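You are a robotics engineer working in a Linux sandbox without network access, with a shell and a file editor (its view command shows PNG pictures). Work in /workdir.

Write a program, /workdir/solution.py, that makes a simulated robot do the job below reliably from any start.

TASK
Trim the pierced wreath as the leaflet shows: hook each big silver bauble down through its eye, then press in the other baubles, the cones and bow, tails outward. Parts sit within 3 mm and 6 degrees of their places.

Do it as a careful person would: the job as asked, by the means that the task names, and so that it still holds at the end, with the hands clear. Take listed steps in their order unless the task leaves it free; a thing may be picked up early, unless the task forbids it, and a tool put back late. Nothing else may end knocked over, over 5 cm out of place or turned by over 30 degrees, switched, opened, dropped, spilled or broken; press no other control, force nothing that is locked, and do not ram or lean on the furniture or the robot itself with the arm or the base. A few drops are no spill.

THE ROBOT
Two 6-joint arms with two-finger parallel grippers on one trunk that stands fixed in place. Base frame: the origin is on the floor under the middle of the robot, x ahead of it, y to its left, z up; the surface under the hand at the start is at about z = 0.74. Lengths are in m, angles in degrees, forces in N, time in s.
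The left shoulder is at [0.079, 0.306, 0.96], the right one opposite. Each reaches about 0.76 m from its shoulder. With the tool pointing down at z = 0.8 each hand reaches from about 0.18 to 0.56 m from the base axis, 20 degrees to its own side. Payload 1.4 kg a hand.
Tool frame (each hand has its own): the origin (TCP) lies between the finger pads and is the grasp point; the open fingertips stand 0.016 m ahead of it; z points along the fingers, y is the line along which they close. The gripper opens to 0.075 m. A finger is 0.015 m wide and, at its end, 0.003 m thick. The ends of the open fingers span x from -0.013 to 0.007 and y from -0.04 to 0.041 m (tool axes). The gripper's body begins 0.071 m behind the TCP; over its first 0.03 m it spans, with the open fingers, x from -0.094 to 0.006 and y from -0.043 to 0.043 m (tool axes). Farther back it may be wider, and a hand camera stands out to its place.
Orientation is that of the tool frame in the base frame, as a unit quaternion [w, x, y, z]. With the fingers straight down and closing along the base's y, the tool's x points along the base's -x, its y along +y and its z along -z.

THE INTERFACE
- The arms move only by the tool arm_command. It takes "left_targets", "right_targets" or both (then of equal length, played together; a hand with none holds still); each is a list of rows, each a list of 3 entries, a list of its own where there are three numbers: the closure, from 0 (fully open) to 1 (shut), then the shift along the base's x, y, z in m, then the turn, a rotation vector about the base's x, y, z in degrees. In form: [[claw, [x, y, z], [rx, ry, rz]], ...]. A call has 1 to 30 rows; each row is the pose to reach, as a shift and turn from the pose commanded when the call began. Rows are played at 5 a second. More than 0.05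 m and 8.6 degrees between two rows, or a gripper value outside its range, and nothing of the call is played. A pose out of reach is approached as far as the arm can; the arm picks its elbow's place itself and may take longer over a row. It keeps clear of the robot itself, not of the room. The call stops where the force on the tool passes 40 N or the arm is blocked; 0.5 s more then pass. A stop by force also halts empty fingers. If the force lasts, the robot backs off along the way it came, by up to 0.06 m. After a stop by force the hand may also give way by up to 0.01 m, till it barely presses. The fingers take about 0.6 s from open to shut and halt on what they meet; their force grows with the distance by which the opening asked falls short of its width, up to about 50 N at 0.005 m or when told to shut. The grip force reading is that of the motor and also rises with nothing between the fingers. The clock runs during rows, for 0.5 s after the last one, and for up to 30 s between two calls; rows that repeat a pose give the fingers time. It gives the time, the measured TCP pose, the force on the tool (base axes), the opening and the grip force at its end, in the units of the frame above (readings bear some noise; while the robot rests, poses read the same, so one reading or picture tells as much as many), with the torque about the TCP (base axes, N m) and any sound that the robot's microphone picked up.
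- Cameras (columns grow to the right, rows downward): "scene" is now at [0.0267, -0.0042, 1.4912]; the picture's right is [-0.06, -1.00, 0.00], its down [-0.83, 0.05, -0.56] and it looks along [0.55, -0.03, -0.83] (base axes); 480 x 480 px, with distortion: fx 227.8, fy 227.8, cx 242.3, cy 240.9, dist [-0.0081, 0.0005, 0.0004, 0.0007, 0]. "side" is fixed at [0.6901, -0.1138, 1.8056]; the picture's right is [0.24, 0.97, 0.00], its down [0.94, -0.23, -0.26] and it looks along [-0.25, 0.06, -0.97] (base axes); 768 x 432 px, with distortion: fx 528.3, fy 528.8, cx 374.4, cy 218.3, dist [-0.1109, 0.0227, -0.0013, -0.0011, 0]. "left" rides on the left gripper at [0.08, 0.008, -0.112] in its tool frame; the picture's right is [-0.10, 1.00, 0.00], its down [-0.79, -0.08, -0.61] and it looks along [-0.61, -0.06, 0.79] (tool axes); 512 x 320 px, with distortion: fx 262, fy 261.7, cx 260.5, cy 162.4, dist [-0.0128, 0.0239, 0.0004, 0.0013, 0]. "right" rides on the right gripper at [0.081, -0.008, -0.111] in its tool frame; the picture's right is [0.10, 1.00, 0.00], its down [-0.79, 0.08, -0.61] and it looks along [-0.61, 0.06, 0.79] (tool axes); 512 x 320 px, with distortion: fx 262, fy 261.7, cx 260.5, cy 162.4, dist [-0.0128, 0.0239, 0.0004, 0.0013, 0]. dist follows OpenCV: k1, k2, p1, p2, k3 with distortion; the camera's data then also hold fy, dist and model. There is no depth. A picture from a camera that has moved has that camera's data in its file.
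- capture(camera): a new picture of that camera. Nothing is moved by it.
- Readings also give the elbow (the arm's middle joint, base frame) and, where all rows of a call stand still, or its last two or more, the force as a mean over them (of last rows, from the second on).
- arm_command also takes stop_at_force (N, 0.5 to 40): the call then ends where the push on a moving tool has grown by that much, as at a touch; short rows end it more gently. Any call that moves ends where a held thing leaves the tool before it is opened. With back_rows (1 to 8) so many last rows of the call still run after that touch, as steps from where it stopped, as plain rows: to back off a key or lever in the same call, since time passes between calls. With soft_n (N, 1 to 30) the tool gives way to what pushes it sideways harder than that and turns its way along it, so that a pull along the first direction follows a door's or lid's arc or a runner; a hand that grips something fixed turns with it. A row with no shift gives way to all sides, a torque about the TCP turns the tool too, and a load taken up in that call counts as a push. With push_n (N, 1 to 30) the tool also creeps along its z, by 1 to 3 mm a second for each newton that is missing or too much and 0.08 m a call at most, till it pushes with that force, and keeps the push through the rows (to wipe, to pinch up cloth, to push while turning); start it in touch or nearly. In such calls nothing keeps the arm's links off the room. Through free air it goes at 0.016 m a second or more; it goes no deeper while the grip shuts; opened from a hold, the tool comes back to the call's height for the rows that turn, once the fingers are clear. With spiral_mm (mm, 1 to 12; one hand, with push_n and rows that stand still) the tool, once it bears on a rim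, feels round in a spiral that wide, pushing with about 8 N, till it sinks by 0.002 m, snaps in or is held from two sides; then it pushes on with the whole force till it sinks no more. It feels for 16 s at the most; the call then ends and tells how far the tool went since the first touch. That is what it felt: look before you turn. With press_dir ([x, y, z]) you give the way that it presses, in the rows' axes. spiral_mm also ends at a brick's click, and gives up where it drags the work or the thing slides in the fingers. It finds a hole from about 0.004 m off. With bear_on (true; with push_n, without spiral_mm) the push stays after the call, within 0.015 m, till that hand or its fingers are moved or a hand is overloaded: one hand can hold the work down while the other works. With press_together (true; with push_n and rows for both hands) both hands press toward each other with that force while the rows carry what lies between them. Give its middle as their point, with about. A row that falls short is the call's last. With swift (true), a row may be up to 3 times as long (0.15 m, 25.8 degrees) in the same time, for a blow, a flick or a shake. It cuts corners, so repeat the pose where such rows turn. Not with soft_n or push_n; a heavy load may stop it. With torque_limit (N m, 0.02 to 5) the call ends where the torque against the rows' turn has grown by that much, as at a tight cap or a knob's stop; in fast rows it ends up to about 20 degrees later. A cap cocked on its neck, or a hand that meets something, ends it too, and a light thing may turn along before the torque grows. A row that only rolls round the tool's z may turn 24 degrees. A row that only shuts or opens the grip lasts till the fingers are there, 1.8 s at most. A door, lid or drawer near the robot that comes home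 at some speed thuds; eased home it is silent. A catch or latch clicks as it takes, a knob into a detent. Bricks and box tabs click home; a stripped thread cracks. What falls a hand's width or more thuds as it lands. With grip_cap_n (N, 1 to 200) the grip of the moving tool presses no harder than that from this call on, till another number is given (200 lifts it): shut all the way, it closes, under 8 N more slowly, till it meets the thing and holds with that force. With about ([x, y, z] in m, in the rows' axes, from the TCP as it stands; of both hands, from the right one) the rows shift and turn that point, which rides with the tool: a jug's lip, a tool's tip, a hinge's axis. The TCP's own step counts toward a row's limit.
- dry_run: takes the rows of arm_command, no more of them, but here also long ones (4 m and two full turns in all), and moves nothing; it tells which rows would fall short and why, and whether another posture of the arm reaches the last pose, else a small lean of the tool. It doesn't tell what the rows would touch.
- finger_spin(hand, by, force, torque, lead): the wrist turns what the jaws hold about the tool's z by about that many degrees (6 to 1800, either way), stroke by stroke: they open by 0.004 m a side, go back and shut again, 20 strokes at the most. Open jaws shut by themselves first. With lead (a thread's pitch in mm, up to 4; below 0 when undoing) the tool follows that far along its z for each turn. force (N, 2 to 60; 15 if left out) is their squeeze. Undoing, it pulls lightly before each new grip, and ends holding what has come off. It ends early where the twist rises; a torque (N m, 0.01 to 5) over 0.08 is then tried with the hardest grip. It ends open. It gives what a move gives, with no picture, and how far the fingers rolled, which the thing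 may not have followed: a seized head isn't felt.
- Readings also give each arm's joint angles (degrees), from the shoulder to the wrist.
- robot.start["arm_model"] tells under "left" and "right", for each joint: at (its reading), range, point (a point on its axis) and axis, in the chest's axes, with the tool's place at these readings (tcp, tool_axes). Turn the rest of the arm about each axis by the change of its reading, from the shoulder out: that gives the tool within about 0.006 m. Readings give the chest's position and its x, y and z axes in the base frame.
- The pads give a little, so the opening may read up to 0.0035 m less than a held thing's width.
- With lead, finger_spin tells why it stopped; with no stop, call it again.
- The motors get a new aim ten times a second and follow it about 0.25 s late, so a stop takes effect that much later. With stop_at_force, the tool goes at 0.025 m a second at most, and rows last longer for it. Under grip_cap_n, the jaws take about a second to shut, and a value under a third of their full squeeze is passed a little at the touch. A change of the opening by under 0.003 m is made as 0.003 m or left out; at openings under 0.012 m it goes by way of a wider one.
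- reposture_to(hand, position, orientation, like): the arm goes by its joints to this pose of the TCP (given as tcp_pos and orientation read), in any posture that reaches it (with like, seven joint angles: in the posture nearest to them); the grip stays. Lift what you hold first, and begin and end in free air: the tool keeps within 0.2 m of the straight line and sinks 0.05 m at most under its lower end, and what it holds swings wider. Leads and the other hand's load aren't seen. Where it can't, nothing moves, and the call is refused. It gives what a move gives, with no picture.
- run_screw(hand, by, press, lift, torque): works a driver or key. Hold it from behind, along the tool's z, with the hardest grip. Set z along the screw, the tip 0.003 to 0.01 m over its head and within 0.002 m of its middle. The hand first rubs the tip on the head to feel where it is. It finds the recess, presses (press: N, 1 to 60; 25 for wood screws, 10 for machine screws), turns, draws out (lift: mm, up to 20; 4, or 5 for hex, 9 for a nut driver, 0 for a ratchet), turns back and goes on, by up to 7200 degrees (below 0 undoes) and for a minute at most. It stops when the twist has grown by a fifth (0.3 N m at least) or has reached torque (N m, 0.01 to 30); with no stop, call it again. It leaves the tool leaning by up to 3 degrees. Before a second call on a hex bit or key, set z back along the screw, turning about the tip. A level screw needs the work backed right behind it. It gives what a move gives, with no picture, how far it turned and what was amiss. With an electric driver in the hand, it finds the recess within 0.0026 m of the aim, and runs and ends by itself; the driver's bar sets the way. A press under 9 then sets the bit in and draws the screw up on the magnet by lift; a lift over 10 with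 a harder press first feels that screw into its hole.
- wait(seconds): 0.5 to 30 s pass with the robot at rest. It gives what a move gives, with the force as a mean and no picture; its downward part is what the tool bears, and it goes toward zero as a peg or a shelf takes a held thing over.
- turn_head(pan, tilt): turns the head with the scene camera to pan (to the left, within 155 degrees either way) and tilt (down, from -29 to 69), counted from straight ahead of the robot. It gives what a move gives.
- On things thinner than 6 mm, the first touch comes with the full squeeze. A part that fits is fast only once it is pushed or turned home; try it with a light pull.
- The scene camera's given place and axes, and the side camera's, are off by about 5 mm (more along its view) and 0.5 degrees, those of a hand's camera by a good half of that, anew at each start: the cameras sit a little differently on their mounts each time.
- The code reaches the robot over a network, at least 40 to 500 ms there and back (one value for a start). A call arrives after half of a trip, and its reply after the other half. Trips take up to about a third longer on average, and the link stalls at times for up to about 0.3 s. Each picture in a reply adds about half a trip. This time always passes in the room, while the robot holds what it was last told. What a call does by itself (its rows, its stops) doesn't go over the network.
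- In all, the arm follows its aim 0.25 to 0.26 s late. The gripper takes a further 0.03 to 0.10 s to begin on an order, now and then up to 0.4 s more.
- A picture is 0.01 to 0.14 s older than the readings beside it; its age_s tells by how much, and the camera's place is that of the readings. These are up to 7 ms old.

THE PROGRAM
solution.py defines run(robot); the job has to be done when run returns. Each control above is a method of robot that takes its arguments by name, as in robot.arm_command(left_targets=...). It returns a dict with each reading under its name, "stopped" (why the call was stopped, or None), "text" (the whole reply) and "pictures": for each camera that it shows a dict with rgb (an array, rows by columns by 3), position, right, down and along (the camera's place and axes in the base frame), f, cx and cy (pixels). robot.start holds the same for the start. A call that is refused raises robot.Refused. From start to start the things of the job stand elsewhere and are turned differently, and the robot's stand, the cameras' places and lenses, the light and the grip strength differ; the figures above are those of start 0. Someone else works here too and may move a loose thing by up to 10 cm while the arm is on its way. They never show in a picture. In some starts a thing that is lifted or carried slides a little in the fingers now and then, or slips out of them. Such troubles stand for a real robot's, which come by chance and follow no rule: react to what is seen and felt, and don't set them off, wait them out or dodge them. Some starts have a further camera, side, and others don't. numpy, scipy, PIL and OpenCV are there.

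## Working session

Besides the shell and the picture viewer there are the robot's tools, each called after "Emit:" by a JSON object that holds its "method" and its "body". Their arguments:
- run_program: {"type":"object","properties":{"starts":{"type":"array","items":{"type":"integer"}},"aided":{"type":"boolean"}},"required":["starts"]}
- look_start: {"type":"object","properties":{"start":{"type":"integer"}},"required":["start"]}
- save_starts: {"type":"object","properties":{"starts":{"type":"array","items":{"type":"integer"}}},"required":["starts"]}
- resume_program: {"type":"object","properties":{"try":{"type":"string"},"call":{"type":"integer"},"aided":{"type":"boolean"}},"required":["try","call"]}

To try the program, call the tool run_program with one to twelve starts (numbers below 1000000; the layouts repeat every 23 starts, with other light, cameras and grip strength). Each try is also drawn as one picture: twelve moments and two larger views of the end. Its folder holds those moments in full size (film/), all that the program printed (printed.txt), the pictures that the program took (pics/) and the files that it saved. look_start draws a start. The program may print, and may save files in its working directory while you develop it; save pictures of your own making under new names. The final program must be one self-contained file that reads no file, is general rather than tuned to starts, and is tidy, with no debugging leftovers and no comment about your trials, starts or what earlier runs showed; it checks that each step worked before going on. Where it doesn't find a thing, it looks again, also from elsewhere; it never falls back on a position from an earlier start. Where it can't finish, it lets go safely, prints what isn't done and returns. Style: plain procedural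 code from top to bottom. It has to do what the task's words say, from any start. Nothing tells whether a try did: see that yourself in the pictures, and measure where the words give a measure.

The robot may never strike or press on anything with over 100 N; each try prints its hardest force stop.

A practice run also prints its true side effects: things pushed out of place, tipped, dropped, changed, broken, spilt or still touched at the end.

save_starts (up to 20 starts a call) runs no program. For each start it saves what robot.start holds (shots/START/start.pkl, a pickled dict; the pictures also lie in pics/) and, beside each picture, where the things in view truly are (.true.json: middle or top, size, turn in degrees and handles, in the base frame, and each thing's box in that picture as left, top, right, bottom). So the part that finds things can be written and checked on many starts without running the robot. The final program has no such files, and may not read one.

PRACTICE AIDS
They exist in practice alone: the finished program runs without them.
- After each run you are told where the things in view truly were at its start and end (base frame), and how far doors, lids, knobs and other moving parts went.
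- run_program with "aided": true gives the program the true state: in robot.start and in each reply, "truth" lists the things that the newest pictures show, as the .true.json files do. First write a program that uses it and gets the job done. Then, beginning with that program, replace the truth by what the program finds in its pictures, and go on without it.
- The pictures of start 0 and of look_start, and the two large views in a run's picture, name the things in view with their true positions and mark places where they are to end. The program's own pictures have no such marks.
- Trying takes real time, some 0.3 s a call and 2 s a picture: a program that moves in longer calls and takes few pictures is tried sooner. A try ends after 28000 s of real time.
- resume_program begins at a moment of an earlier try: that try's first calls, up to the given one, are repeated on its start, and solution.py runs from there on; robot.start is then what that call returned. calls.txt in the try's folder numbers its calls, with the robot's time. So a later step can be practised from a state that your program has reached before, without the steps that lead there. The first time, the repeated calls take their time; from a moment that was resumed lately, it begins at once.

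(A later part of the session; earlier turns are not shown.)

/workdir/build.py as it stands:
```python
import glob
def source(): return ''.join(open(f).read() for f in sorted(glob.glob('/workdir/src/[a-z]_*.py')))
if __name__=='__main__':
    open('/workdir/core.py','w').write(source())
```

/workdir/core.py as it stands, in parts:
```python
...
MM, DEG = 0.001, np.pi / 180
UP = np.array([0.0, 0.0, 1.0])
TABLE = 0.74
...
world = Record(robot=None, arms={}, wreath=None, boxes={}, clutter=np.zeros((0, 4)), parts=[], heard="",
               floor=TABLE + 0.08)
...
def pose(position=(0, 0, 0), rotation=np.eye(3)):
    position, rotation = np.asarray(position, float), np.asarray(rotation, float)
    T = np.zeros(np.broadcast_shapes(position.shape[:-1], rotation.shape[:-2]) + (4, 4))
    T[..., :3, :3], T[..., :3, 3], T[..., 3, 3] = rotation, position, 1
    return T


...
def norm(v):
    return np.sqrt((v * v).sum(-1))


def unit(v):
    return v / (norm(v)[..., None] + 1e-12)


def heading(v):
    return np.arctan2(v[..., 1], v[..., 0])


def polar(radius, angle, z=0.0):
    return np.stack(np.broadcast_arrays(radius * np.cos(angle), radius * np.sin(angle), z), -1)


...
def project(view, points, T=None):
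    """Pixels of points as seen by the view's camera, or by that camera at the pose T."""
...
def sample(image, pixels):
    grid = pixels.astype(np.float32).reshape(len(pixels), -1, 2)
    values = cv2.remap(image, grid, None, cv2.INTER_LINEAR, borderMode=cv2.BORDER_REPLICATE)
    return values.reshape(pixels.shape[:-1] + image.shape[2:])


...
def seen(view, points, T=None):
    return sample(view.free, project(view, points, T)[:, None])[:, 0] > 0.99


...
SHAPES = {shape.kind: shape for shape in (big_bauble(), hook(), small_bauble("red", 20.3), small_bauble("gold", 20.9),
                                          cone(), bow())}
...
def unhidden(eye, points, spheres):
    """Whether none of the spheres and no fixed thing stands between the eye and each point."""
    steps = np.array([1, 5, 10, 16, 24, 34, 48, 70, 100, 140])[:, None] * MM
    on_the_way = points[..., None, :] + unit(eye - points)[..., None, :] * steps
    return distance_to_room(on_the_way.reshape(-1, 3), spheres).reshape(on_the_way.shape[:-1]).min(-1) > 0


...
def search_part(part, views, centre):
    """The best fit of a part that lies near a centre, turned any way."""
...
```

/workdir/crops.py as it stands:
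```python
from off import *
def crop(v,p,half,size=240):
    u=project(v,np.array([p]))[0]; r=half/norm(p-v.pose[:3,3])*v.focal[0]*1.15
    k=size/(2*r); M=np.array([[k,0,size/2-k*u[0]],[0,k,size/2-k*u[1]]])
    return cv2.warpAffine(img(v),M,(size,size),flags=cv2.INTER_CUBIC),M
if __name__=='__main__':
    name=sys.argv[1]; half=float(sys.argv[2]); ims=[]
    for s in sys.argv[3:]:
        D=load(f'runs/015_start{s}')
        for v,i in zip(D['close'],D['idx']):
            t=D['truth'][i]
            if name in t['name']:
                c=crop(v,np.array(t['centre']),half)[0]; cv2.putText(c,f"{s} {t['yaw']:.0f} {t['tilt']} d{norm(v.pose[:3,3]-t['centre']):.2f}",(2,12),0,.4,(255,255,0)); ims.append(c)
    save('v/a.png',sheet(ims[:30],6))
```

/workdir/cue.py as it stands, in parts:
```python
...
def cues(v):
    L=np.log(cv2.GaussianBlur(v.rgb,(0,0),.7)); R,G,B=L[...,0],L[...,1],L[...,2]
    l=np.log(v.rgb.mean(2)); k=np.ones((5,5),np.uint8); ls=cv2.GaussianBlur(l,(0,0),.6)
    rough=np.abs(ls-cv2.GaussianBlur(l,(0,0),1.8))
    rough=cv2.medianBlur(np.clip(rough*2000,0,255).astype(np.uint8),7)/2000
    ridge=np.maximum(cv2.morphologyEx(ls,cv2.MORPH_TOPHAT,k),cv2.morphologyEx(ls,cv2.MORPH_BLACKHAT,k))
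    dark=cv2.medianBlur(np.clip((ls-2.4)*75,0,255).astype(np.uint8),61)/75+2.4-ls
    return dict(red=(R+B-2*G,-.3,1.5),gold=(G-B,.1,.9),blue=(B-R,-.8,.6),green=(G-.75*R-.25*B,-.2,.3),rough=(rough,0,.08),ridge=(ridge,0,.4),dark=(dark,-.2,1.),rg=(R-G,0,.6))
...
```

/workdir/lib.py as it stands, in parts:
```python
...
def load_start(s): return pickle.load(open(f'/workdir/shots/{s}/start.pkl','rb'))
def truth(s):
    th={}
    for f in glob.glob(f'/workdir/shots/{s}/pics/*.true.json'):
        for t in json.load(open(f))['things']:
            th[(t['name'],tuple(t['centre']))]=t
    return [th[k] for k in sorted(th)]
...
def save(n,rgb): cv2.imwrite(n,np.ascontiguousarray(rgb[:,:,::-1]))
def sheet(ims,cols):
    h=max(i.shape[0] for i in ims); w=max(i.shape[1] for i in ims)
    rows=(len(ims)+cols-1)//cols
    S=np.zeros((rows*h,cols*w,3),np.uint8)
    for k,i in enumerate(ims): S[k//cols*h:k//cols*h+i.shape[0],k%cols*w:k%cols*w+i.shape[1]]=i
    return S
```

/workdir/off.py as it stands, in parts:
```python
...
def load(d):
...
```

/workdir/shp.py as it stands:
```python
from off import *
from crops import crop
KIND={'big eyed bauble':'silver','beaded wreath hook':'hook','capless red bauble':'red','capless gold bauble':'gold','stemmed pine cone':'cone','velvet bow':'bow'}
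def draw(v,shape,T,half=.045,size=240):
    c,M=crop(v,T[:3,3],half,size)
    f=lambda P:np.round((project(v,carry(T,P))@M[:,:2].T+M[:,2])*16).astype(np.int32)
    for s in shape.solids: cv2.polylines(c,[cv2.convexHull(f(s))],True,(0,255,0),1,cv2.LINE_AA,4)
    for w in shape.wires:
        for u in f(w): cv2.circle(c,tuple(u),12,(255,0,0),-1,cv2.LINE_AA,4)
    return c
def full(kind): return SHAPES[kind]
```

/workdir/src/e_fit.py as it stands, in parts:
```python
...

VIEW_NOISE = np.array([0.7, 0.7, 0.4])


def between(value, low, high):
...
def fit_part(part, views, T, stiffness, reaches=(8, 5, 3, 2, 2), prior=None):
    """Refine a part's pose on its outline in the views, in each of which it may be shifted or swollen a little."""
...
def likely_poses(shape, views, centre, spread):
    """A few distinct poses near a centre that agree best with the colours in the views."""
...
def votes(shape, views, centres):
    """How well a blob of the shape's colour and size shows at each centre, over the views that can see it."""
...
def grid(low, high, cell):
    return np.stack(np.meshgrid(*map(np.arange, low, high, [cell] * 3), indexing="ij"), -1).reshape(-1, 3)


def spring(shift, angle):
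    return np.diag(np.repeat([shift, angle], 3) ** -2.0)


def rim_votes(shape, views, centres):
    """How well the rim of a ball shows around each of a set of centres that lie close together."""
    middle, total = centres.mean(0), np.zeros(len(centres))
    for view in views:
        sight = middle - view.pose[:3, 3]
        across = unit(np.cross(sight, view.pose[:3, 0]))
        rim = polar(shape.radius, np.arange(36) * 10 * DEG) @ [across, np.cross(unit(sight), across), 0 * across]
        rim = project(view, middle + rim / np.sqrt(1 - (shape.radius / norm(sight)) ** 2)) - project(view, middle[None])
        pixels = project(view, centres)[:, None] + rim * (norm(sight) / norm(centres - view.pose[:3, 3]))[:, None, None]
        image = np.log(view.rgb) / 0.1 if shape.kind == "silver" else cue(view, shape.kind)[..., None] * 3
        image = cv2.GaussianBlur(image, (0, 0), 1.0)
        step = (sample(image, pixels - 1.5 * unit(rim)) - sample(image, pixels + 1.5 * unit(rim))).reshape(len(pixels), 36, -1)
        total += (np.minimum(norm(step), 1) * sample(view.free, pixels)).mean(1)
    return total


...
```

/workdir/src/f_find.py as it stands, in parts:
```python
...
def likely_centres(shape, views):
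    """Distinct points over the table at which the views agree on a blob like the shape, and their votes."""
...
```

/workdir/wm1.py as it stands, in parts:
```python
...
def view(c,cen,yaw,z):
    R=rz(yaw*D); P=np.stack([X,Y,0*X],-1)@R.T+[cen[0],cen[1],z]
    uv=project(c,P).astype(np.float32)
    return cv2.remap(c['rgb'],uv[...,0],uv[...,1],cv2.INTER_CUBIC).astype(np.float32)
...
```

```bash
cd /workdir && cat >> src/f_find.py <<'EOF'


def best_views(views, centre, count=4):
    """The nearest views that show a point, from differing sides."""
    views = [view for view in views if seen(view, centre[None])[0]
             and unhidden(view.pose[:3, 3], centre[None] + 0.01 * UP, world.clutter)[0]]
    return sorted(views, key=lambda view: norm(view.pose[:3, 3] - centre))[:count]


def new_part(kind, T):
    return Record(kind=kind, shape=SHAPES[kind], pose=T, holder=None, in_hand=None, views=[], place=None, done=False)
EOF
python3 build.py; cat > t6.py <<'EOF'
from shp import *
import time
N=dict(silver=3,hook=3,red=3,gold=3,cone=2,bow=1)
for s in (1,2,5,7,9,10,12,20):
    D=load(f'runs/015_start{s}'); world.floor=TABLE; V=[v for v in D['survey'] if v.arm]
    print('start',s,len(V))
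    for k in sys.argv[1].split(','):
        t0=time.time(); c,m=likely_centres(SHAPES[k],V)
        out=[]
        for p,x in list(zip(c,m))[:N[k]+4]:
            part=new_part(k,pose(p)); W=best_views(V,p)
            if not W: continue
            f=search_part(part,W,p); p=f.pose[:3,3]
            d=[(norm(np.array(t['centre'])-p),KIND.get(t['name'],t['name'])) for t in D['truth']]; d=min(d)
            out.append('%.2f/%.2f(%d,%d):%s'%(x,f.met.sum()/(f.expected.sum()+20),f.expected.sum(),len(W),'%.0f'%(d[0]*1e3) if d[1]==k and d[0]<.025 else 'X'))
        print('  ',k,' '.join(out),'%.1fs'%(time.time()-t0))
EOF
python3 t6.py silver,hook,red,gold,cone,bow
```

```text
start 1 19
   silver 0.75/0.83(280,3):11 0.70/0.79(186,3):10 0.67/0.76(234,3):10 0.62/0.57(241,4):X 0.60/0.50(50,4):X 0.57/0.38(299,3):X 0.57/0.56(88,4):X 2.0s
   hook 0.71/0.80(170,4):17 0.67/0.74(175,4):20 0.38/0.44(81,2):X 0.23/0.57(98,3):18 0.21/0.65(127,3):17 0.11/0.37(179,4):X 1.7s
   red 0.80/0.73(248,4):6 0.79/0.80(172,4):6 0.78/0.75(158,4):6 0.62/0.28(26,2):X 0.62/0.29(138,2):X 0.28/0.00(0,4):X 0.23/0.27(142,2):X 1.2s
   gold 0.72/0.78(147,3):8 0.65/0.87(171,4):7 0.63/0.80(221,4):6 0.37/0.18(24,3):X 0.36/0.78(146,3):8 0.30/0.00(0,4):X 0.29/0.84(137,3):7 1.4s
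   cone 0.80/0.79(128,3):2 0.57/0.85(195,4):4 0.55/0.22(90,2):X 0.52/0.18(52,2):X 0.51/0.20(79,2):X 0.51/0.07(38,1):X 1.3s
   bow 0.77/0.10(455,4):X 0.70/0.11(255,4):X 0.68/0.85(342,2):12 0.65/0.14(292,4):X 0.35/0.22(54,4):X 2.3s
start 2 19
   silver 0.74/0.87(213,2):10 0.70/0.50(125,2):22 0.70/0.50(153,3):X 0.61/0.36(124,2):X 0.61/0.52(189,3):X 0.48/0.00(0,3):X 0.45/0.46(117,2):X 1.5s
   hook 0.74/0.78(136,3):16 0.51/0.75(98,3):18 0.35/0.79(98,3):19 0.32/0.62(127,3):17 0.25/0.59(132,3):17 0.24/0.61(89,3):16 0.20/0.36(61,3):X 1.8s
   red 0.87/0.91(244,4):6 0.76/0.89(210,4):7 0.73/0.79(178,4):6 0.55/0.24(192,4):X 0.37/0.24(118,3):X 0.26/0.25(59,2):X 0.22/0.00(0,3):X 1.3s
   gold 0.69/0.85(268,4):3 0.69/0.85(195,4):5 0.65/0.84(173,4):8 0.34/0.85(177,4):8 0.21/0.85(232,4):4 0.21/0.00(0,2):X 0.18/0.17(10,3):X 1.4s
   cone 0.61/0.92(262,4):8 0.61/0.74(226,4):5 0.45/0.28(95,3):X 1.0s
   bow 0.78/0.18(216,4):X 0.78/0.11(363,4):X 0.63/0.14(239,3):X 0.63/0.58(327,4):12 0.41/0.53(207,3):13 2.2s
start 5 20
   silver 0.78/0.54(303,3):16 0.74/0.46(328,4):12 0.62/0.44(162,2):18 0.50/0.40(290,3):X 0.48/0.49(284,3):X 0.48/0.46(292,4):X 0.44/0.46(254,3):X 1.8s
   hook 0.70/0.71(50,1):19 0.51/0.54(154,4):15 0.50/0.58(193,4):16 0.28/0.44(86,2):X 0.19/0.44(103,4):X 0.17/0.50(99,2):X 0.16/0.45(93,2):X 1.7s
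   red 0.82/0.87(221,4):5 0.79/0.86(153,3):7 0.66/0.82(99,3):9 0.65/0.31(207,3):X 0.65/0.26(249,4):X 0.46/0.59(60,2):9 0.31/0.32(221,4):X 1.2s
   gold 0.78/0.84(146,3):7 0.69/0.80(162,3):10 0.69/0.86(205,4):4 0.41/0.00(0,2):X 0.35/0.14(99,2):X 0.24/0.00(0,3):X 0.22/0.00(0,4):X 1.3s
   cone 0.59/0.86(214,4):11 0.59/0.56(112,3):10 0.41/0.89(218,4):11 0.38/0.15(122,4):X 0.37/0.13(110,3):X 0.36/0.32(51,4):X 1.8s
   bow 0.84/0.13(389,4):X 0.71/0.09(213,3):X 0.67/0.62(456,3):9 0.64/0.24(85,2):X 0.43/0.17(39,2):X 1.9s
start 7 19
   silver 0.75/0.55(298,4):9 0.69/0.49(358,4):X 0.64/0.43(267,3):X 0.61/0.32(256,3):X 0.56/0.46(243,3):X 0.54/0.49(248,3):X 0.46/0.38(316,4):X 2.0s
   hook 0.74/0.71(168,4):17 0.62/0.69(133,4):17 0.47/0.46(141,3):18 0.33/0.49(134,3):X 0.30/0.66(134,4):17 0.25/0.28(134,3):X 0.24/0.58(114,3):23 2.0s
   red 0.83/0.86(155,2):6 0.82/0.89(193,4):5 0.75/0.85(192,4):7 0.58/0.27(182,4):X 0.58/0.29(185,4):X 0.45/0.39(146,3):22 0.29/0.26(163,4):X 1.3s
   gold 0.80/0.91(245,4):6 0.72/0.83(121,2):4 0.65/0.84(186,4):5 0.34/0.00(0,3):X 0.29/0.85(131,3):7 0.25/0.15(33,3):X 0.21/0.10(114,2):X 1.2s
   cone 0.64/0.88(160,3):4 0.61/0.84(180,4):6 0.60/0.06(94,2):X 0.49/0.07(78,2):X 0.48/0.13(123,3):X 0.48/0.19(126,3):X 1.5s
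   bow 0.80/0.15(389,4):X 0.73/0.14(257,4):X 0.69/0.14(380,4):X 0.64/0.80(465,4):11 0.43/0.80(396,4):10 2.5s
start 9 19
   silver 0.75/0.45(180,3):11 0.72/0.79(250,3):6 0.61/0.48(185,2):X 0.56/0.50(48,1):X 0.46/0.37(347,4):X 0.45/0.45(215,3):X 0.44/0.42(311,4):X 1.9s
   hook 0.71/0.70(168,4):20 0.62/0.56(124,4):17 0.33/0.63(177,4):19 0.31/0.59(135,4):16 0.31/0.55(160,4):20 0.22/0.67(166,4):19 0.16/0.46(132,4):X 2.3s
   red 0.80/0.89(214,4):7 0.79/0.79(74,1):3 0.74/0.84(108,2):6 0.56/0.26(107,2):X 0.49/0.00(0,3):X 0.20/0.29(93,4):X 0.20/0.33(73,3):X 1.2s
   gold 0.76/0.83(191,4):4 0.75/0.85(206,4):4 0.67/0.88(190,4):5 0.30/0.00(0,4):X 0.25/0.82(179,4):5 0.19/0.89(224,4):4 0.19/0.82(156,3):5 1.5s
   cone 0.69/0.81(180,4):8 0.68/0.61(130,4):7 0.49/0.20(15,1):X 0.47/0.16(53,2):X 0.45/0.17(21,1):X 1.1s
   bow 0.83/0.12(411,4):X 0.69/0.13(194,2):X 0.67/0.83(279,2):10 0.66/0.08(90,2):X 0.27/0.08(138,4):X 1.8s
start 10 17
   silver 0.72/0.62(170,2):13 0.69/0.43(289,4):X 0.60/0.43(153,2):7 0.59/0.42(198,2):X 0.55/0.57(141,4):X 0.51/0.57(182,2):X 0.47/0.57(63,4):X 1.7s
   hook 0.73/0.62(109,3):11 0.66/0.48(95,3):18 0.61/0.78(132,3):13 0.26/0.48(127,3):11 0.21/0.30(126,4):X 0.11/0.68(96,4):19 1.7s
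   red 0.89/0.90(187,3):5 0.82/0.79(181,3):9 0.75/0.86(132,3):6 0.65/0.25(223,4):X 0.28/0.38(19,3):X 0.27/0.25(114,2):X 0.24/0.48(51,4):X 1.2s
   gold 0.76/0.81(150,3):8 0.69/0.88(157,3):5 0.65/0.80(128,2):7 0.37/0.00(0,3):X 0.28/0.00(9,3):X 0.23/0.81(155,3):8 0.18/0.20(169,3):X 1.2s
   cone 0.67/0.90(183,3):7 0.67/0.83(137,3):8 0.52/0.27(40,1):X 0.49/0.24(86,2):X 0.47/0.19(53,1):X 0.46/0.17(85,3):X 1.2s
   bow 0.81/0.13(296,3):X 0.72/0.10(314,3):X 0.69/0.86(522,4):11 0.66/0.18(150,3):X 0.36/0.23(140,4):X 2.1s
start 12 18
   silver 0.80/0.83(190,2):5 0.73/0.52(290,3):14 0.72/0.43(225,3):9 0.59/0.44(106,1):X 0.57/0.33(298,4):X 0.55/0.48(201,2):X 0.54/0.50(93,1):X 1.5s
   hook 0.74/0.65(173,4):12 0.64/0.61(127,3):15 0.46/0.56(142,4):12 0.38/0.35(69,4):15 0.29/0.52(125,4):13 0.28/0.62(123,3):12 0.24/0.28(121,4):X 2.1s
   red 0.86/0.92(232,4):3 0.83/0.90(218,4):5 0.77/0.87(241,4):5 0.65/0.20(236,4):X 0.60/0.24(234,4):X 0.28/0.20(235,4):X 0.22/0.28(216,4):X 1.5s
   gold 0.69/0.88(185,4):5 0.66/0.72(121,3):2 0.65/0.10(61,1):X 0.64/0.90(246,4):6 0.36/0.00(0,1):X 0.30/0.10(28,3):X 0.29/0.27(10,4):X 1.2s
   cone 0.71/0.82(160,4):3 0.47/0.17(170,4):X 0.45/0.20(24,1):X 0.45/0.13(160,4):X 1.2s
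   bow 0.80/0.06(349,4):X 0.79/0.09(282,4):X 0.78/0.15(356,4):X 0.65/0.84(602,4):12 0.23/0.16(49,3):X 2.4s
start 20 16
   silver 0.66/0.21(19,2):X 0.61/0.68(194,2):10 0.61/0.55(285,4):X 0.53/0.41(85,1):X 0.48/0.57(140,2):X 0.47/0.45(289,3):X 0.45/0.29(11,2):X 1.2s
   hook 0.65/0.75(90,2):12 0.60/0.78(85,2):17 0.54/0.69(68,2):15 0.39/0.75(94,2):13 0.39/0.78(85,2):17 0.23/0.65(59,3):13 0.10/0.82(110,3):17 1.4s
   red 0.83/0.85(179,3):7 0.79/0.79(115,2):10 0.70/0.74(60,1):12 0.62/0.32(131,2):X 0.62/0.32(203,3):X 0.30/0.33(20,1):X 0.26/0.26(37,3):X 1.0s
   gold 0.79/0.85(210,4):4 0.71/0.74(93,2):7 0.66/0.78(104,2):5 0.33/0.03(20,2):X 0.32/0.00(0,2):X 0.24/0.29(8,2):X 0.19/0.00(90,4):X 1.1s
   cone 0.70/0.81(104,2):7 0.66/0.88(223,4):3 0.46/0.11(43,1):X 0.46/0.24(105,3):X 0.45/0.21(155,4):X 1.1s
   bow 0.86/0.13(215,3):X 0.77/0.15(161,2):X 0.71/0.80(427,3):12 0.68/0.16(96,1):X 0.38/0.47(348,3):9 1.6s
```

```bash
cd /workdir && cat > t7.py <<'EOF'
from shp import *
ims=[]
for s in (5,7,10,20):
    D=load(f'runs/015_start{s}'); world.floor=TABLE; V=[v for v in D['survey'] if v.arm]
    for t in D['truth']:
        if KIND.get(t['name'])=='silver':
            p=np.array(t['centre']); W=best_views(V,p)[:3]
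            f=search_part(new_part('silver',pose(p)),W,p)
            print(s,p,(f.pose[:3,3]-p)*1e3,f.met,f.expected,len(W))
            ims+=[draw(v,SHAPES['silver'],f.pose,.06,170) for v in W]+[np.zeros((170,170,3),np.uint8)]*(3-len(W))
save('v/a.png',sheet(ims,9))
EOF
python3 t7.py
```

```text
5 [0.35 0.26 0.79] [  3.05 -10.3    3.99] [203.  10.  23.] [224.  17.  43.] 3
5 [0.42 0.26 0.79] [-4.81  4.84  7.66] [80.  0.  0.] [203.   0.   0.] 3
5 [0.5  0.26 0.79] [-3.59  1.89  0.38] [92.  0.  8.] [204.   0.  15.] 3
7 [0.35 0.28 0.79] [ 11.08 -12.29  -6.03] [78. 18. 23.] [201.  23.  40.] 3
7 [0.42 0.28 0.79] [-49. -49. -49.] [0. 0. 0.] [0. 0. 0.] 0
7 [0.5  0.28 0.79] [22.29 17.6  -6.81] [86.  3. 19.] [209.   8.  32.] 3
10 [0.3  0.26 0.79] [  4.53 -13.81  -5.84] [107.   9.  25.] [167.  19.  30.] 3
10 [0.37 0.26 0.79] [ 5.72 -7.68  3.99] [163.  19.  35.] [174.  26.  46.] 3
10 [0.45 0.26 0.79] [ 12.04  -6.51 -17.54] [36.  6. 30.] [72.  7. 32.] 2
20 [0.34 0.41 0.79] [ 28.23  18.57 -12.68] [90. 11. 17.] [150.  13.  19.] 3
20 [0.41 0.42 0.79] [ 19.84  19.52 -11.7 ] [73. 19. 57.] [188.  26.  65.] 3
20 [0.48 0.43 0.79] [  2.84 -11.28 -23.69] [33.  6. 39.] [94.  6. 41.] 3/workdir/core.py:1096: RuntimeWarning: invalid value encountered in divide
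  return merit / len(views) - sunk / 0.02
```

View /workdir/v/a.png

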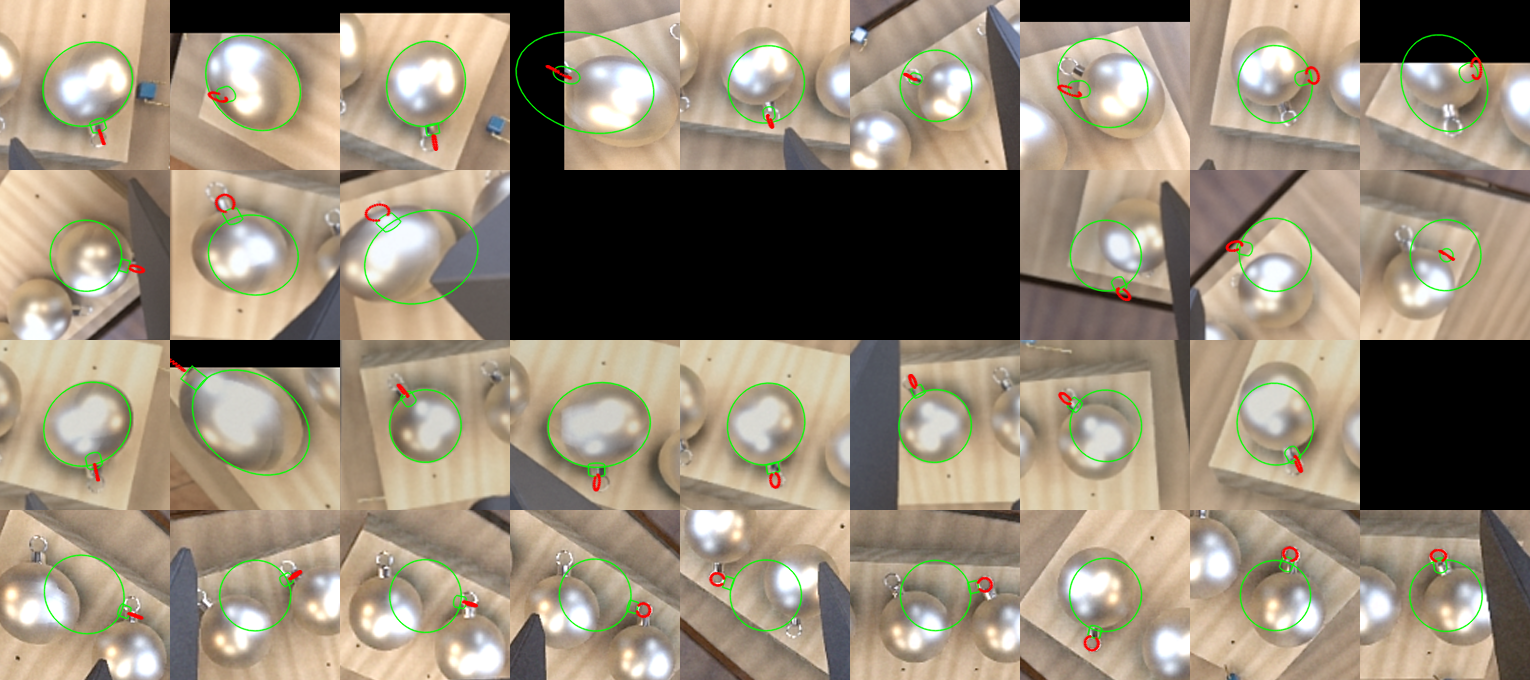

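```bash
cd /workdir && python3 - <<'EOF'
s=open('src/e_fit.py').read()
i=s.index('def rim_votes'); 
s=s[:i]+'''def edge_field(view):
    """The direction of the edges in a picture, as the cosine and sine of twice their normal's angle."""
    if "edges" not in view.cues:
        image = cv2.GaussianBlur(np.log(view.rgb), (0, 0), 0.8)
        dx, dy = (cv2.Sobel(image, -1, *order, scale=0.125) for order in ((1, 0), (0, 1)))
        xx, yy, xy = (cv2.GaussianBlur(product.mean(2), (0, 0), 0.7) for product in (dx * dx, dy * dy, dx * dy))
        view.cues["edges"] = np.dstack([xx - yy, 2 * xy]) * (view.free / (xx + yy + 0.012 ** 2))[..., None]
    return view.cues["edges"]


def rim_votes(shape, views, centres):
    """How well the rim of a ball shows around each of a set of centres."""
    circle, total = polar(1, np.arange(32) * np.pi / 16)[:, :2], np.zeros(len(centres))
    for view in views:
        sight = centres - view.pose[:3, 3]
        across = unit(np.cross(sight, view.pose[:3, 0]))
        radius = shape.radius / np.sqrt(1 - np.minimum(shape.radius / norm(sight), 0.9) ** 2)
        rim = circle @ np.stack([across, np.cross(unit(sight), across)], 1) * radius[:, None, None]
        pixels = project(view, centres[:, None] + rim)
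        x, y = unit(np.roll(pixels, 1, 1) - np.roll(pixels, -1, 1)).transpose(2, 0, 1)
        total += (sample(edge_field(view), pixels) * np.dstack([y * y - x * x, -2 * x * y])).sum(-1).mean(1)
    return total / len(views)


def search_part(part, views, centre):
    """The best fits of a part that lies near a centre, turned any way; the very best comes first."""
    shape, spread = part.shape, part.shape.core / 4
    if shape.kind == "silver":
        centres = np.vstack([grid(np.r_[centre[:2] - 0.034, z], np.r_[centre[:2] + 0.034, z + MM], 1.5 * MM)
                             for z in (TABLE + shape.radius, DIMPLE_HEIGHT)])
        centre = centres[(rim_votes(shape, views, centres) + 0.3 * votes(shape, views, centres)).argmax()]
    else:
        centres = grid(centre - 0.024, centre + 0.024, 0.004)
        centre = centres[votes(shape, views, centres).argmax()]
        if shape.radius:
            centres = grid(centre - 0.012, centre + 0.012, 1.5 * MM)
            centre = centres[rim_votes(shape, views, centres).argmax()]
    starts = likely_poses(shape, views, centre, 0 if shape.radius else spread)
    fits = [fit_part(part, views, T, spring(0.005, 0.2), (5, 3, 2)) for T in starts]
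    return max(fits, key=lambda fit: (fit.met - 0.4 * fit.expected) @ shape.importance)
'''
s=s.replace("VIEW_NOISE = np.array([0.7, 0.7, 0.4])\n","VIEW_NOISE = np.array([0.7, 0.7, 0.4])\nDIMPLE_HEIGHT = 0.7905\n")
open('src/e_fit.py','w').write(s)
EOF
python3 build.py; sed -i 's/            f=search_part/            if not W: ims+=[np.zeros((170,170,3),np.uint8)]*3; continue\n            f=search_part/' t7.py; python3 t7.py; python3 t6.py silver,red,gold
```

```text
5 [0.35 0.26 0.79] [  3.12 -10.21   4.35] [201.  13.  32.] [220.  17.  41.] 3
5 [0.42 0.26 0.79] [ 3.06 -9.93  4.53] [159.  13.  29.] [184.  18.  35.] 3
5 [0.5  0.26 0.79] [  3.17 -10.07   4.68] [171.  24.  61.] [180.  31.  63.] 3
7 [0.35 0.28 0.79] [ 3.68 -6.34  3.8 ] [166.  12.  23.] [184.  12.  31.] 3
7 [0.5  0.28 0.79] [ 4.05 -5.77  4.25] [172.   6.  34.] [189.   8.  47.] 3
10 [0.3  0.26 0.79] [ 5.6  -9.26  1.56] [155.   8.  22.] [165.  17.  28.] 3
10 [0.37 0.26 0.79] [ 5.86 -7.41  4.47] [161.  22.  37.] [175.  25.  46.] 3
10 [0.45 0.26 0.79] [ 5.25 -7.41  4.65] [102.  11.  29.] [114.  16.  41.] 2
20 [0.34 0.41 0.79] [ 6.59 -2.36  3.4 ] [130.  11.  14.] [151.  17.  14.] 3
20 [0.41 0.42 0.79] [ 6.56 -3.81  1.78] [145.  21.  40.] [165.  26.  47.] 3
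20 [0.48 0.43 0.79] [ 7.15 -3.25  3.33] [164.  17.  61.] [185.  24.  62.] 3
start 1 19
   silver 0.75/0.82(276,3):11 0.70/0.78(183,3):10 0.67/0.82(210,3):10 0.62/0.55(154,4):X 0.60/0.53(189,4):X 0.57/0.38(163,3):X 0.57/0.58(91,4):X 2.1s
   red 0.80/0.74(248,4):6 0.79/0.80(172,4):7 0.78/0.75(160,4):6 0.62/0.26(96,2):X 0.62/0.15(150,2):X 0.28/0.34(56,4):X 0.23/0.16(155,2):X 1.4s
   gold 0.72/0.56(150,3):4 0.65/0.72(178,4):4 0.63/0.80(217,4):6 0.37/0.10(106,3):X 0.36/0.64(146,3):6 0.30/0.06(12,4):X 0.29/0.84(138,3):7 1.4s
start 2 19
   silver 0.74/0.87(213,2):10 0.70/0.76(191,2):10 0.70/0.83(239,3):10 0.61/0.41(170,2):X 0.61/0.48(153,3):X 0.48/0.50(78,3):X 0.45/0.32(97,2):X 1.6s
   red 0.87/0.91(243,4):6 0.76/0.88(208,4):7 0.73/0.78(184,4):6 0.55/0.26(218,4):X 0.37/0.17(134,3):X 0.26/0.20(54,2):X 0.22/0.00(0,3):X 1.4s
   gold 0.69/0.85(268,4):3 0.69/0.85(197,4):6 0.65/0.81(169,4):9 0.34/0.85(177,4):8 0.21/0.84(231,4):4 0.21/0.00(0,2):X 0.18/0.00(80,3):X 1.6s
start 5 20
   silver 0.78/0.81(276,3):11 0.74/0.82(316,4):11 0.62/0.88(215,2):11 0.50/0.43(272,3):X 0.48/0.43(286,3):X 0.48/0.32(322,4):X 0.44/0.51(264,3):X 2.1s
   red 0.82/0.86(221,4):6 0.79/0.87(150,3):7 0.66/0.79(101,3):9 0.65/0.16(214,3):X 0.65/0.17(272,4):X 0.46/0.61(62,2):9 0.31/0.16(162,4):X 1.3s
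   gold 0.78/0.85(142,3):7 0.69/0.80(159,3):10 0.69/0.86(204,4):4 0.41/0.25(20,2):X 0.35/0.07(69,2):X 0.24/0.14(23,3):X 0.22/0.00(69,4):X 1.5s
start 7 19
   silver 0.75/0.84(263,4):8 0.69/0.45(305,4):X 0.64/0.82(217,3):8 0.61/0.31(207,3):X 0.56/0.38(221,3):X 0.54/0.40(247,3):X 0.46/0.34(333,4):X 2.2s
   red 0.83/0.84(156,2):8 0.82/0.88(194,4):5 0.75/0.83(192,4):7 0.58/0.23(209,4):X 0.58/0.20(191,4):X 0.45/0.18(124,3):X 0.29/0.23(171,4):X 1.5s
   gold 0.80/0.90(244,4):6 0.72/0.82(121,2):4 0.65/0.82(189,4):5 0.34/0.11(75,3):X 0.29/0.84(132,3):7 0.25/0.07(106,3):X 0.21/0.06(120,2):X 1.3s
start 9 19
   silver 0.75/0.82(230,3):6 0.72/0.79(247,3):6 0.61/0.43(181,2):X 0.56/0.51(63,1):20 0.46/0.38(360,4):X 0.45/0.49(248,3):X 0.44/0.57(232,4):X 2.0s
   red 0.80/0.89(214,4):7 0.79/0.79(76,1):8 0.74/0.84(109,2):6 0.56/0.21(79,2):X 0.49/0.00(0,3):X 0.20/0.03(118,4):X 0.20/0.31(102,3):X 1.2s
   gold 0.76/0.85(187,4):4 0.75/0.85(206,4):4 0.67/0.87(194,4):5 0.30/0.00(0,4):X 0.25/0.83(178,4):5 0.19/0.89(222,4):4 0.19/0.83(156,3):5 1.7s
start 10 17
   silver 0.72/0.82(160,2):11 0.69/0.84(308,4):10 0.60/0.74(171,2):10 0.59/0.42(122,2):X 0.55/0.47(332,4):X 0.51/0.65(164,2):X 0.47/0.53(212,4):X 1.8s
   red 0.89/0.90(187,3):5 0.82/0.79(181,3):9 0.75/0.87(132,3):6 0.65/0.15(249,4):X 0.28/0.34(41,3):X 0.27/0.17(137,2):X 0.24/0.36(126,4):X 1.4s
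   gold 0.76/0.85(157,3):8 0.69/0.88(157,3):6 0.65/0.80(127,2):7 0.37/0.21(9,3):X 0.28/0.14(61,3):X 0.23/0.83(154,3):8 0.18/0.23(159,3):X 1.4s
start 12 18
   silver 0.80/0.86(207,2):5 0.73/0.79(287,3):6 0.72/0.74(251,3):5 0.59/0.37(63,1):X 0.57/0.39(342,4):X 0.55/0.41(196,2):X 0.54/0.51(56,1):X 1.7s
   red 0.86/0.92(234,4):3 0.83/0.91(224,4):5 0.77/0.86(242,4):5 0.65/0.24(227,4):X 0.60/0.23(201,4):X 0.28/0.25(230,4):X 0.22/0.21(173,4):X 1.6s
   gold 0.69/0.87(194,4):5 0.66/0.68(126,3):2 0.65/0.27(68,1):X 0.64/0.90(242,4):6 0.36/0.29(14,1):X 0.30/0.23(50,3):X 0.29/0.00(0,4):X 1.3s
start 20 16
   silver 0.66/0.75(156,2):8 0.61/0.77(206,2):9 0.61/0.83(343,4):8 0.53/0.47(103,1):X 0.48/0.52(138,2):X 0.47/0.45(266,3):X 0.45/0.50(181,2):X 1.5s
   red 0.83/0.87(171,3):7 0.79/0.78(114,2):8 0.70/0.55(64,1):21 0.62/0.20(132,2):X 0.62/0.21(190,3):X 0.30/0.24(78,1):X 0.26/0.09(69,3):X 1.0s
   gold 0.79/0.84(212,4):4 0.71/0.73(87,2):11 0.66/0.79(109,2):5 0.33/0.15(103,2):X 0.32/0.04(25,2):X 0.24/0.25(49,2):X 0.19/0.00(29,4):X 1.2s
```

View /workdir/v/a.png

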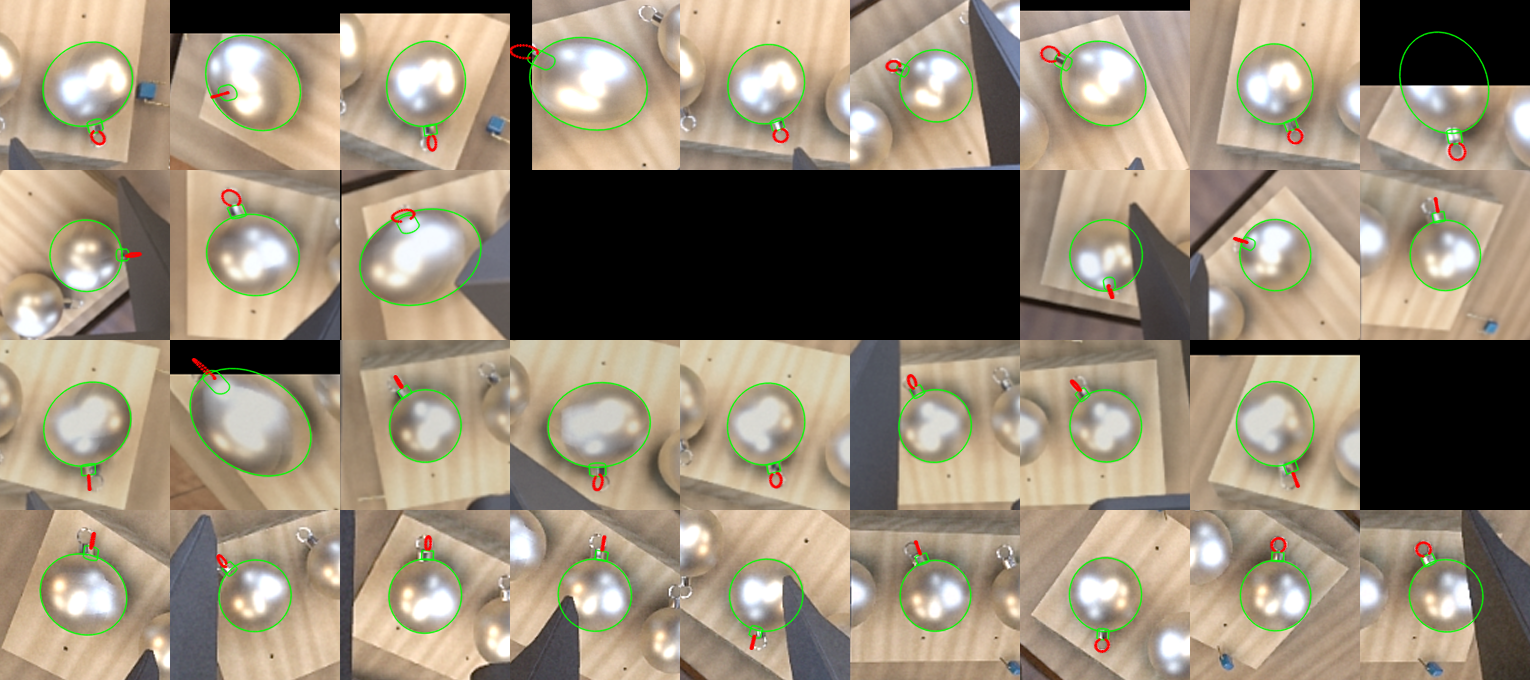

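```bash
cd /workdir && python3 -c "
from lib import *
s=load_start(0)
m=s['arm_model']['left']
for k,v in m.items(): print(k,v if k!='joints' else [(j['at'],j['range']) for j in v])
for n in range(23):
    T=truth(n); w=[t for t in T if 'pierced' in t['name']][0]; b=[t for t in T if 'bow' in t['name'] and 'velvet' in t['name']]
    print(n,w['centre'][:2],round(w['yaw']),[(t['centre'],round(t['yaw']),t['tilt'],t['size']) for t in b])
"; head -5 runs/015_start1/calls.txt; tail -2 runs/015_start1/calls.txt; grep -c . runs/015_start1/calls.txt; python3 -c "
from off import *
for s in (1,2,5,7,9,10,12,20):
    D=load(f'runs/015_start{s}'); print(s,heading(world.wreath[:3,0])/DEG, [(heading(world.boxes[k][0][:3,0])/DEG).round() for k in('left','right')])
"
```

```text
at [-18.11, 7.32, 0.0, 101.34, 72.4, 90.55, -17.56]
range [[-148.0, 173.0], [-88.0, 118.0], [0.0, 0.0], [2.0, 175.0], [-88.0, 88.0], [2.0, 178.0], [-118.0, 118.0]]
point [[0.06, 0.3, -0.0409], [0.079, 0.3062, 0.0], [0.079, 0.3062, 0.0], [0.111, 0.3166, 0.2619], [0.3498, 0.3948, 0.2403], [0.3861, 0.4066, 0.1656], [0.3478, 0.3945, 0.131]]
axis [[0.0, 0.0, -1.0], [-0.3108, 0.9505, 0.0], [0.0, 0.0, 0.0], [-0.3108, 0.9505, 0.0], [-0.3108, 0.9505, 0.0], [0.9503, 0.3108, -0.0185], [0.0206, -0.0033, 0.9998]]
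slides [False, False, False, False, False, False, False]
tcp [0.3011, 0.3945, 0.001]
tool_axes [[-0.9997, -0.0095, 0.0205], [-0.0094, 1.0, 0.0035], [-0.0206, 0.0033, -0.9998]]
0 [0.517, -0.013] -90 [([0.603, -0.289, 0.77], -93, 0, [0.078, 0.073, 0.045])]
1 [0.467, 0.087] -90 [([0.56, -0.202, 0.77], -90, 0, [0.078, 0.073, 0.045])]
2 [0.417, -0.063] -90 [([0.535, -0.5, 0.754], 10, 26, [0.078, 0.073, 0.045])]
3 [0.53, 0.004] -2 [([0.374, -0.447, 0.754], -24, 26, [0.078, 0.073, 0.045])]
4 [0.417, 0.037] -90 [([0.614, -0.336, 0.754], -70, 26, [0.078, 0.073, 0.045])]
5 [0.467, -0.063] -90 [([0.56, -0.353, 0.77], -90, 0, [0.078, 0.073, 0.045])]
6 [0.5, 0.079] -91 [([0.725, -0.179, 0.754], -27, 26, [0.078, 0.073, 0.045])]
7 [0.467, -0.063] -90 [([0.56, -0.353, 0.77], -90, 0, [0.078, 0.073, 0.045])]
8 [0.517, 0.037] -90 [([0.61, -0.252, 0.77], -90, 0, [0.078, 0.073, 0.045])]
9 [0.417, 0.087] -90 [([0.51, -0.203, 0.77], -90, 0, [0.078, 0.073, 0.045])]
10 [0.417, -0.063] -90 [([0.51, -0.352, 0.77], -90, 0, [0.078, 0.073, 0.045])]
11 [0.514, 0.002] -88 [([0.606, -0.287, 0.77], -89, 0, [0.078, 0.073, 0.045])]
12 [0.417, 0.037] -90 [([0.484, -0.229, 0.77], -86, 0, [0.078, 0.073, 0.045])]
13 [0.367, -0.063] -90 [([0.554, -0.323, 0.754], -141, 26, [0.078, 0.073, 0.045])]
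14 [0.508, 0.155] -90 [([0.61, -0.153, 0.77], -90, 0, [0.078, 0.073, 0.045])]
15 [0.417, 0.087] -90 [([0.51, -0.203, 0.77], -90, 0, [0.078, 0.073, 0.045])]
16 [0.373, -0.015] -3 [([0.51, -0.302, 0.77], -90, 0, [0.078, 0.073, 0.045])]
17 [0.411, 0.006] -88 [([0.655, -0.294, 0.754], 148, 26, [0.078, 0.073, 0.045])]
18 [0.42, 0.087] -89 [([0.484, -0.174, 0.77], -88, 0, [0.078, 0.073, 0.045])]
19 [0.517, 0.087] -90 [([0.708, -0.206, 0.758], -172, 39, [0.078, 0.073, 0.045])]
20 [0.417, 0.087] -90 [([0.599, -0.191, 0.754], 21, 26, [0.078, 0.073, 0.045])]
21 [0.517, -0.063] -90 [([0.701, -0.435, 0.754], -94, 26, [0.078, 0.073, 0.045])]
22 [0.456, 0.05] 96 [([0.56, -0.252, 0.77], -90, 0, [0.078, 0.073, 0.045])]
1 2.8 s arm_command
2 6.0 s arm_command
3 7.2 s turn_head
4 7.3 s capture
5 8.6 s turn_head
204 493.9 s capture
205 499.2 s arm_command
205
1 -90.04588584205203 [np.float64(1.0), np.float64(0.0)]
2 -90.0676582336498 [np.float64(0.0), np.float64(0.0)]
5 -90.17906423123362 [np.float64(-0.0), np.float64(0.0)]
7 -89.97757086244847 [np.float64(-2.0), np.float64(-0.0)]
9 -89.86943600497341 [np.float64(8.0), np.float64(0.0)]
10 -90.20562843913386 [np.float64(-0.0), np.float64(-2.0)]
12 -89.83612785191463 [np.float64(0.0), np.float64(4.0)]
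20 -89.85156964699323 [np.float64(6.0), np.float64(0.0)]
```

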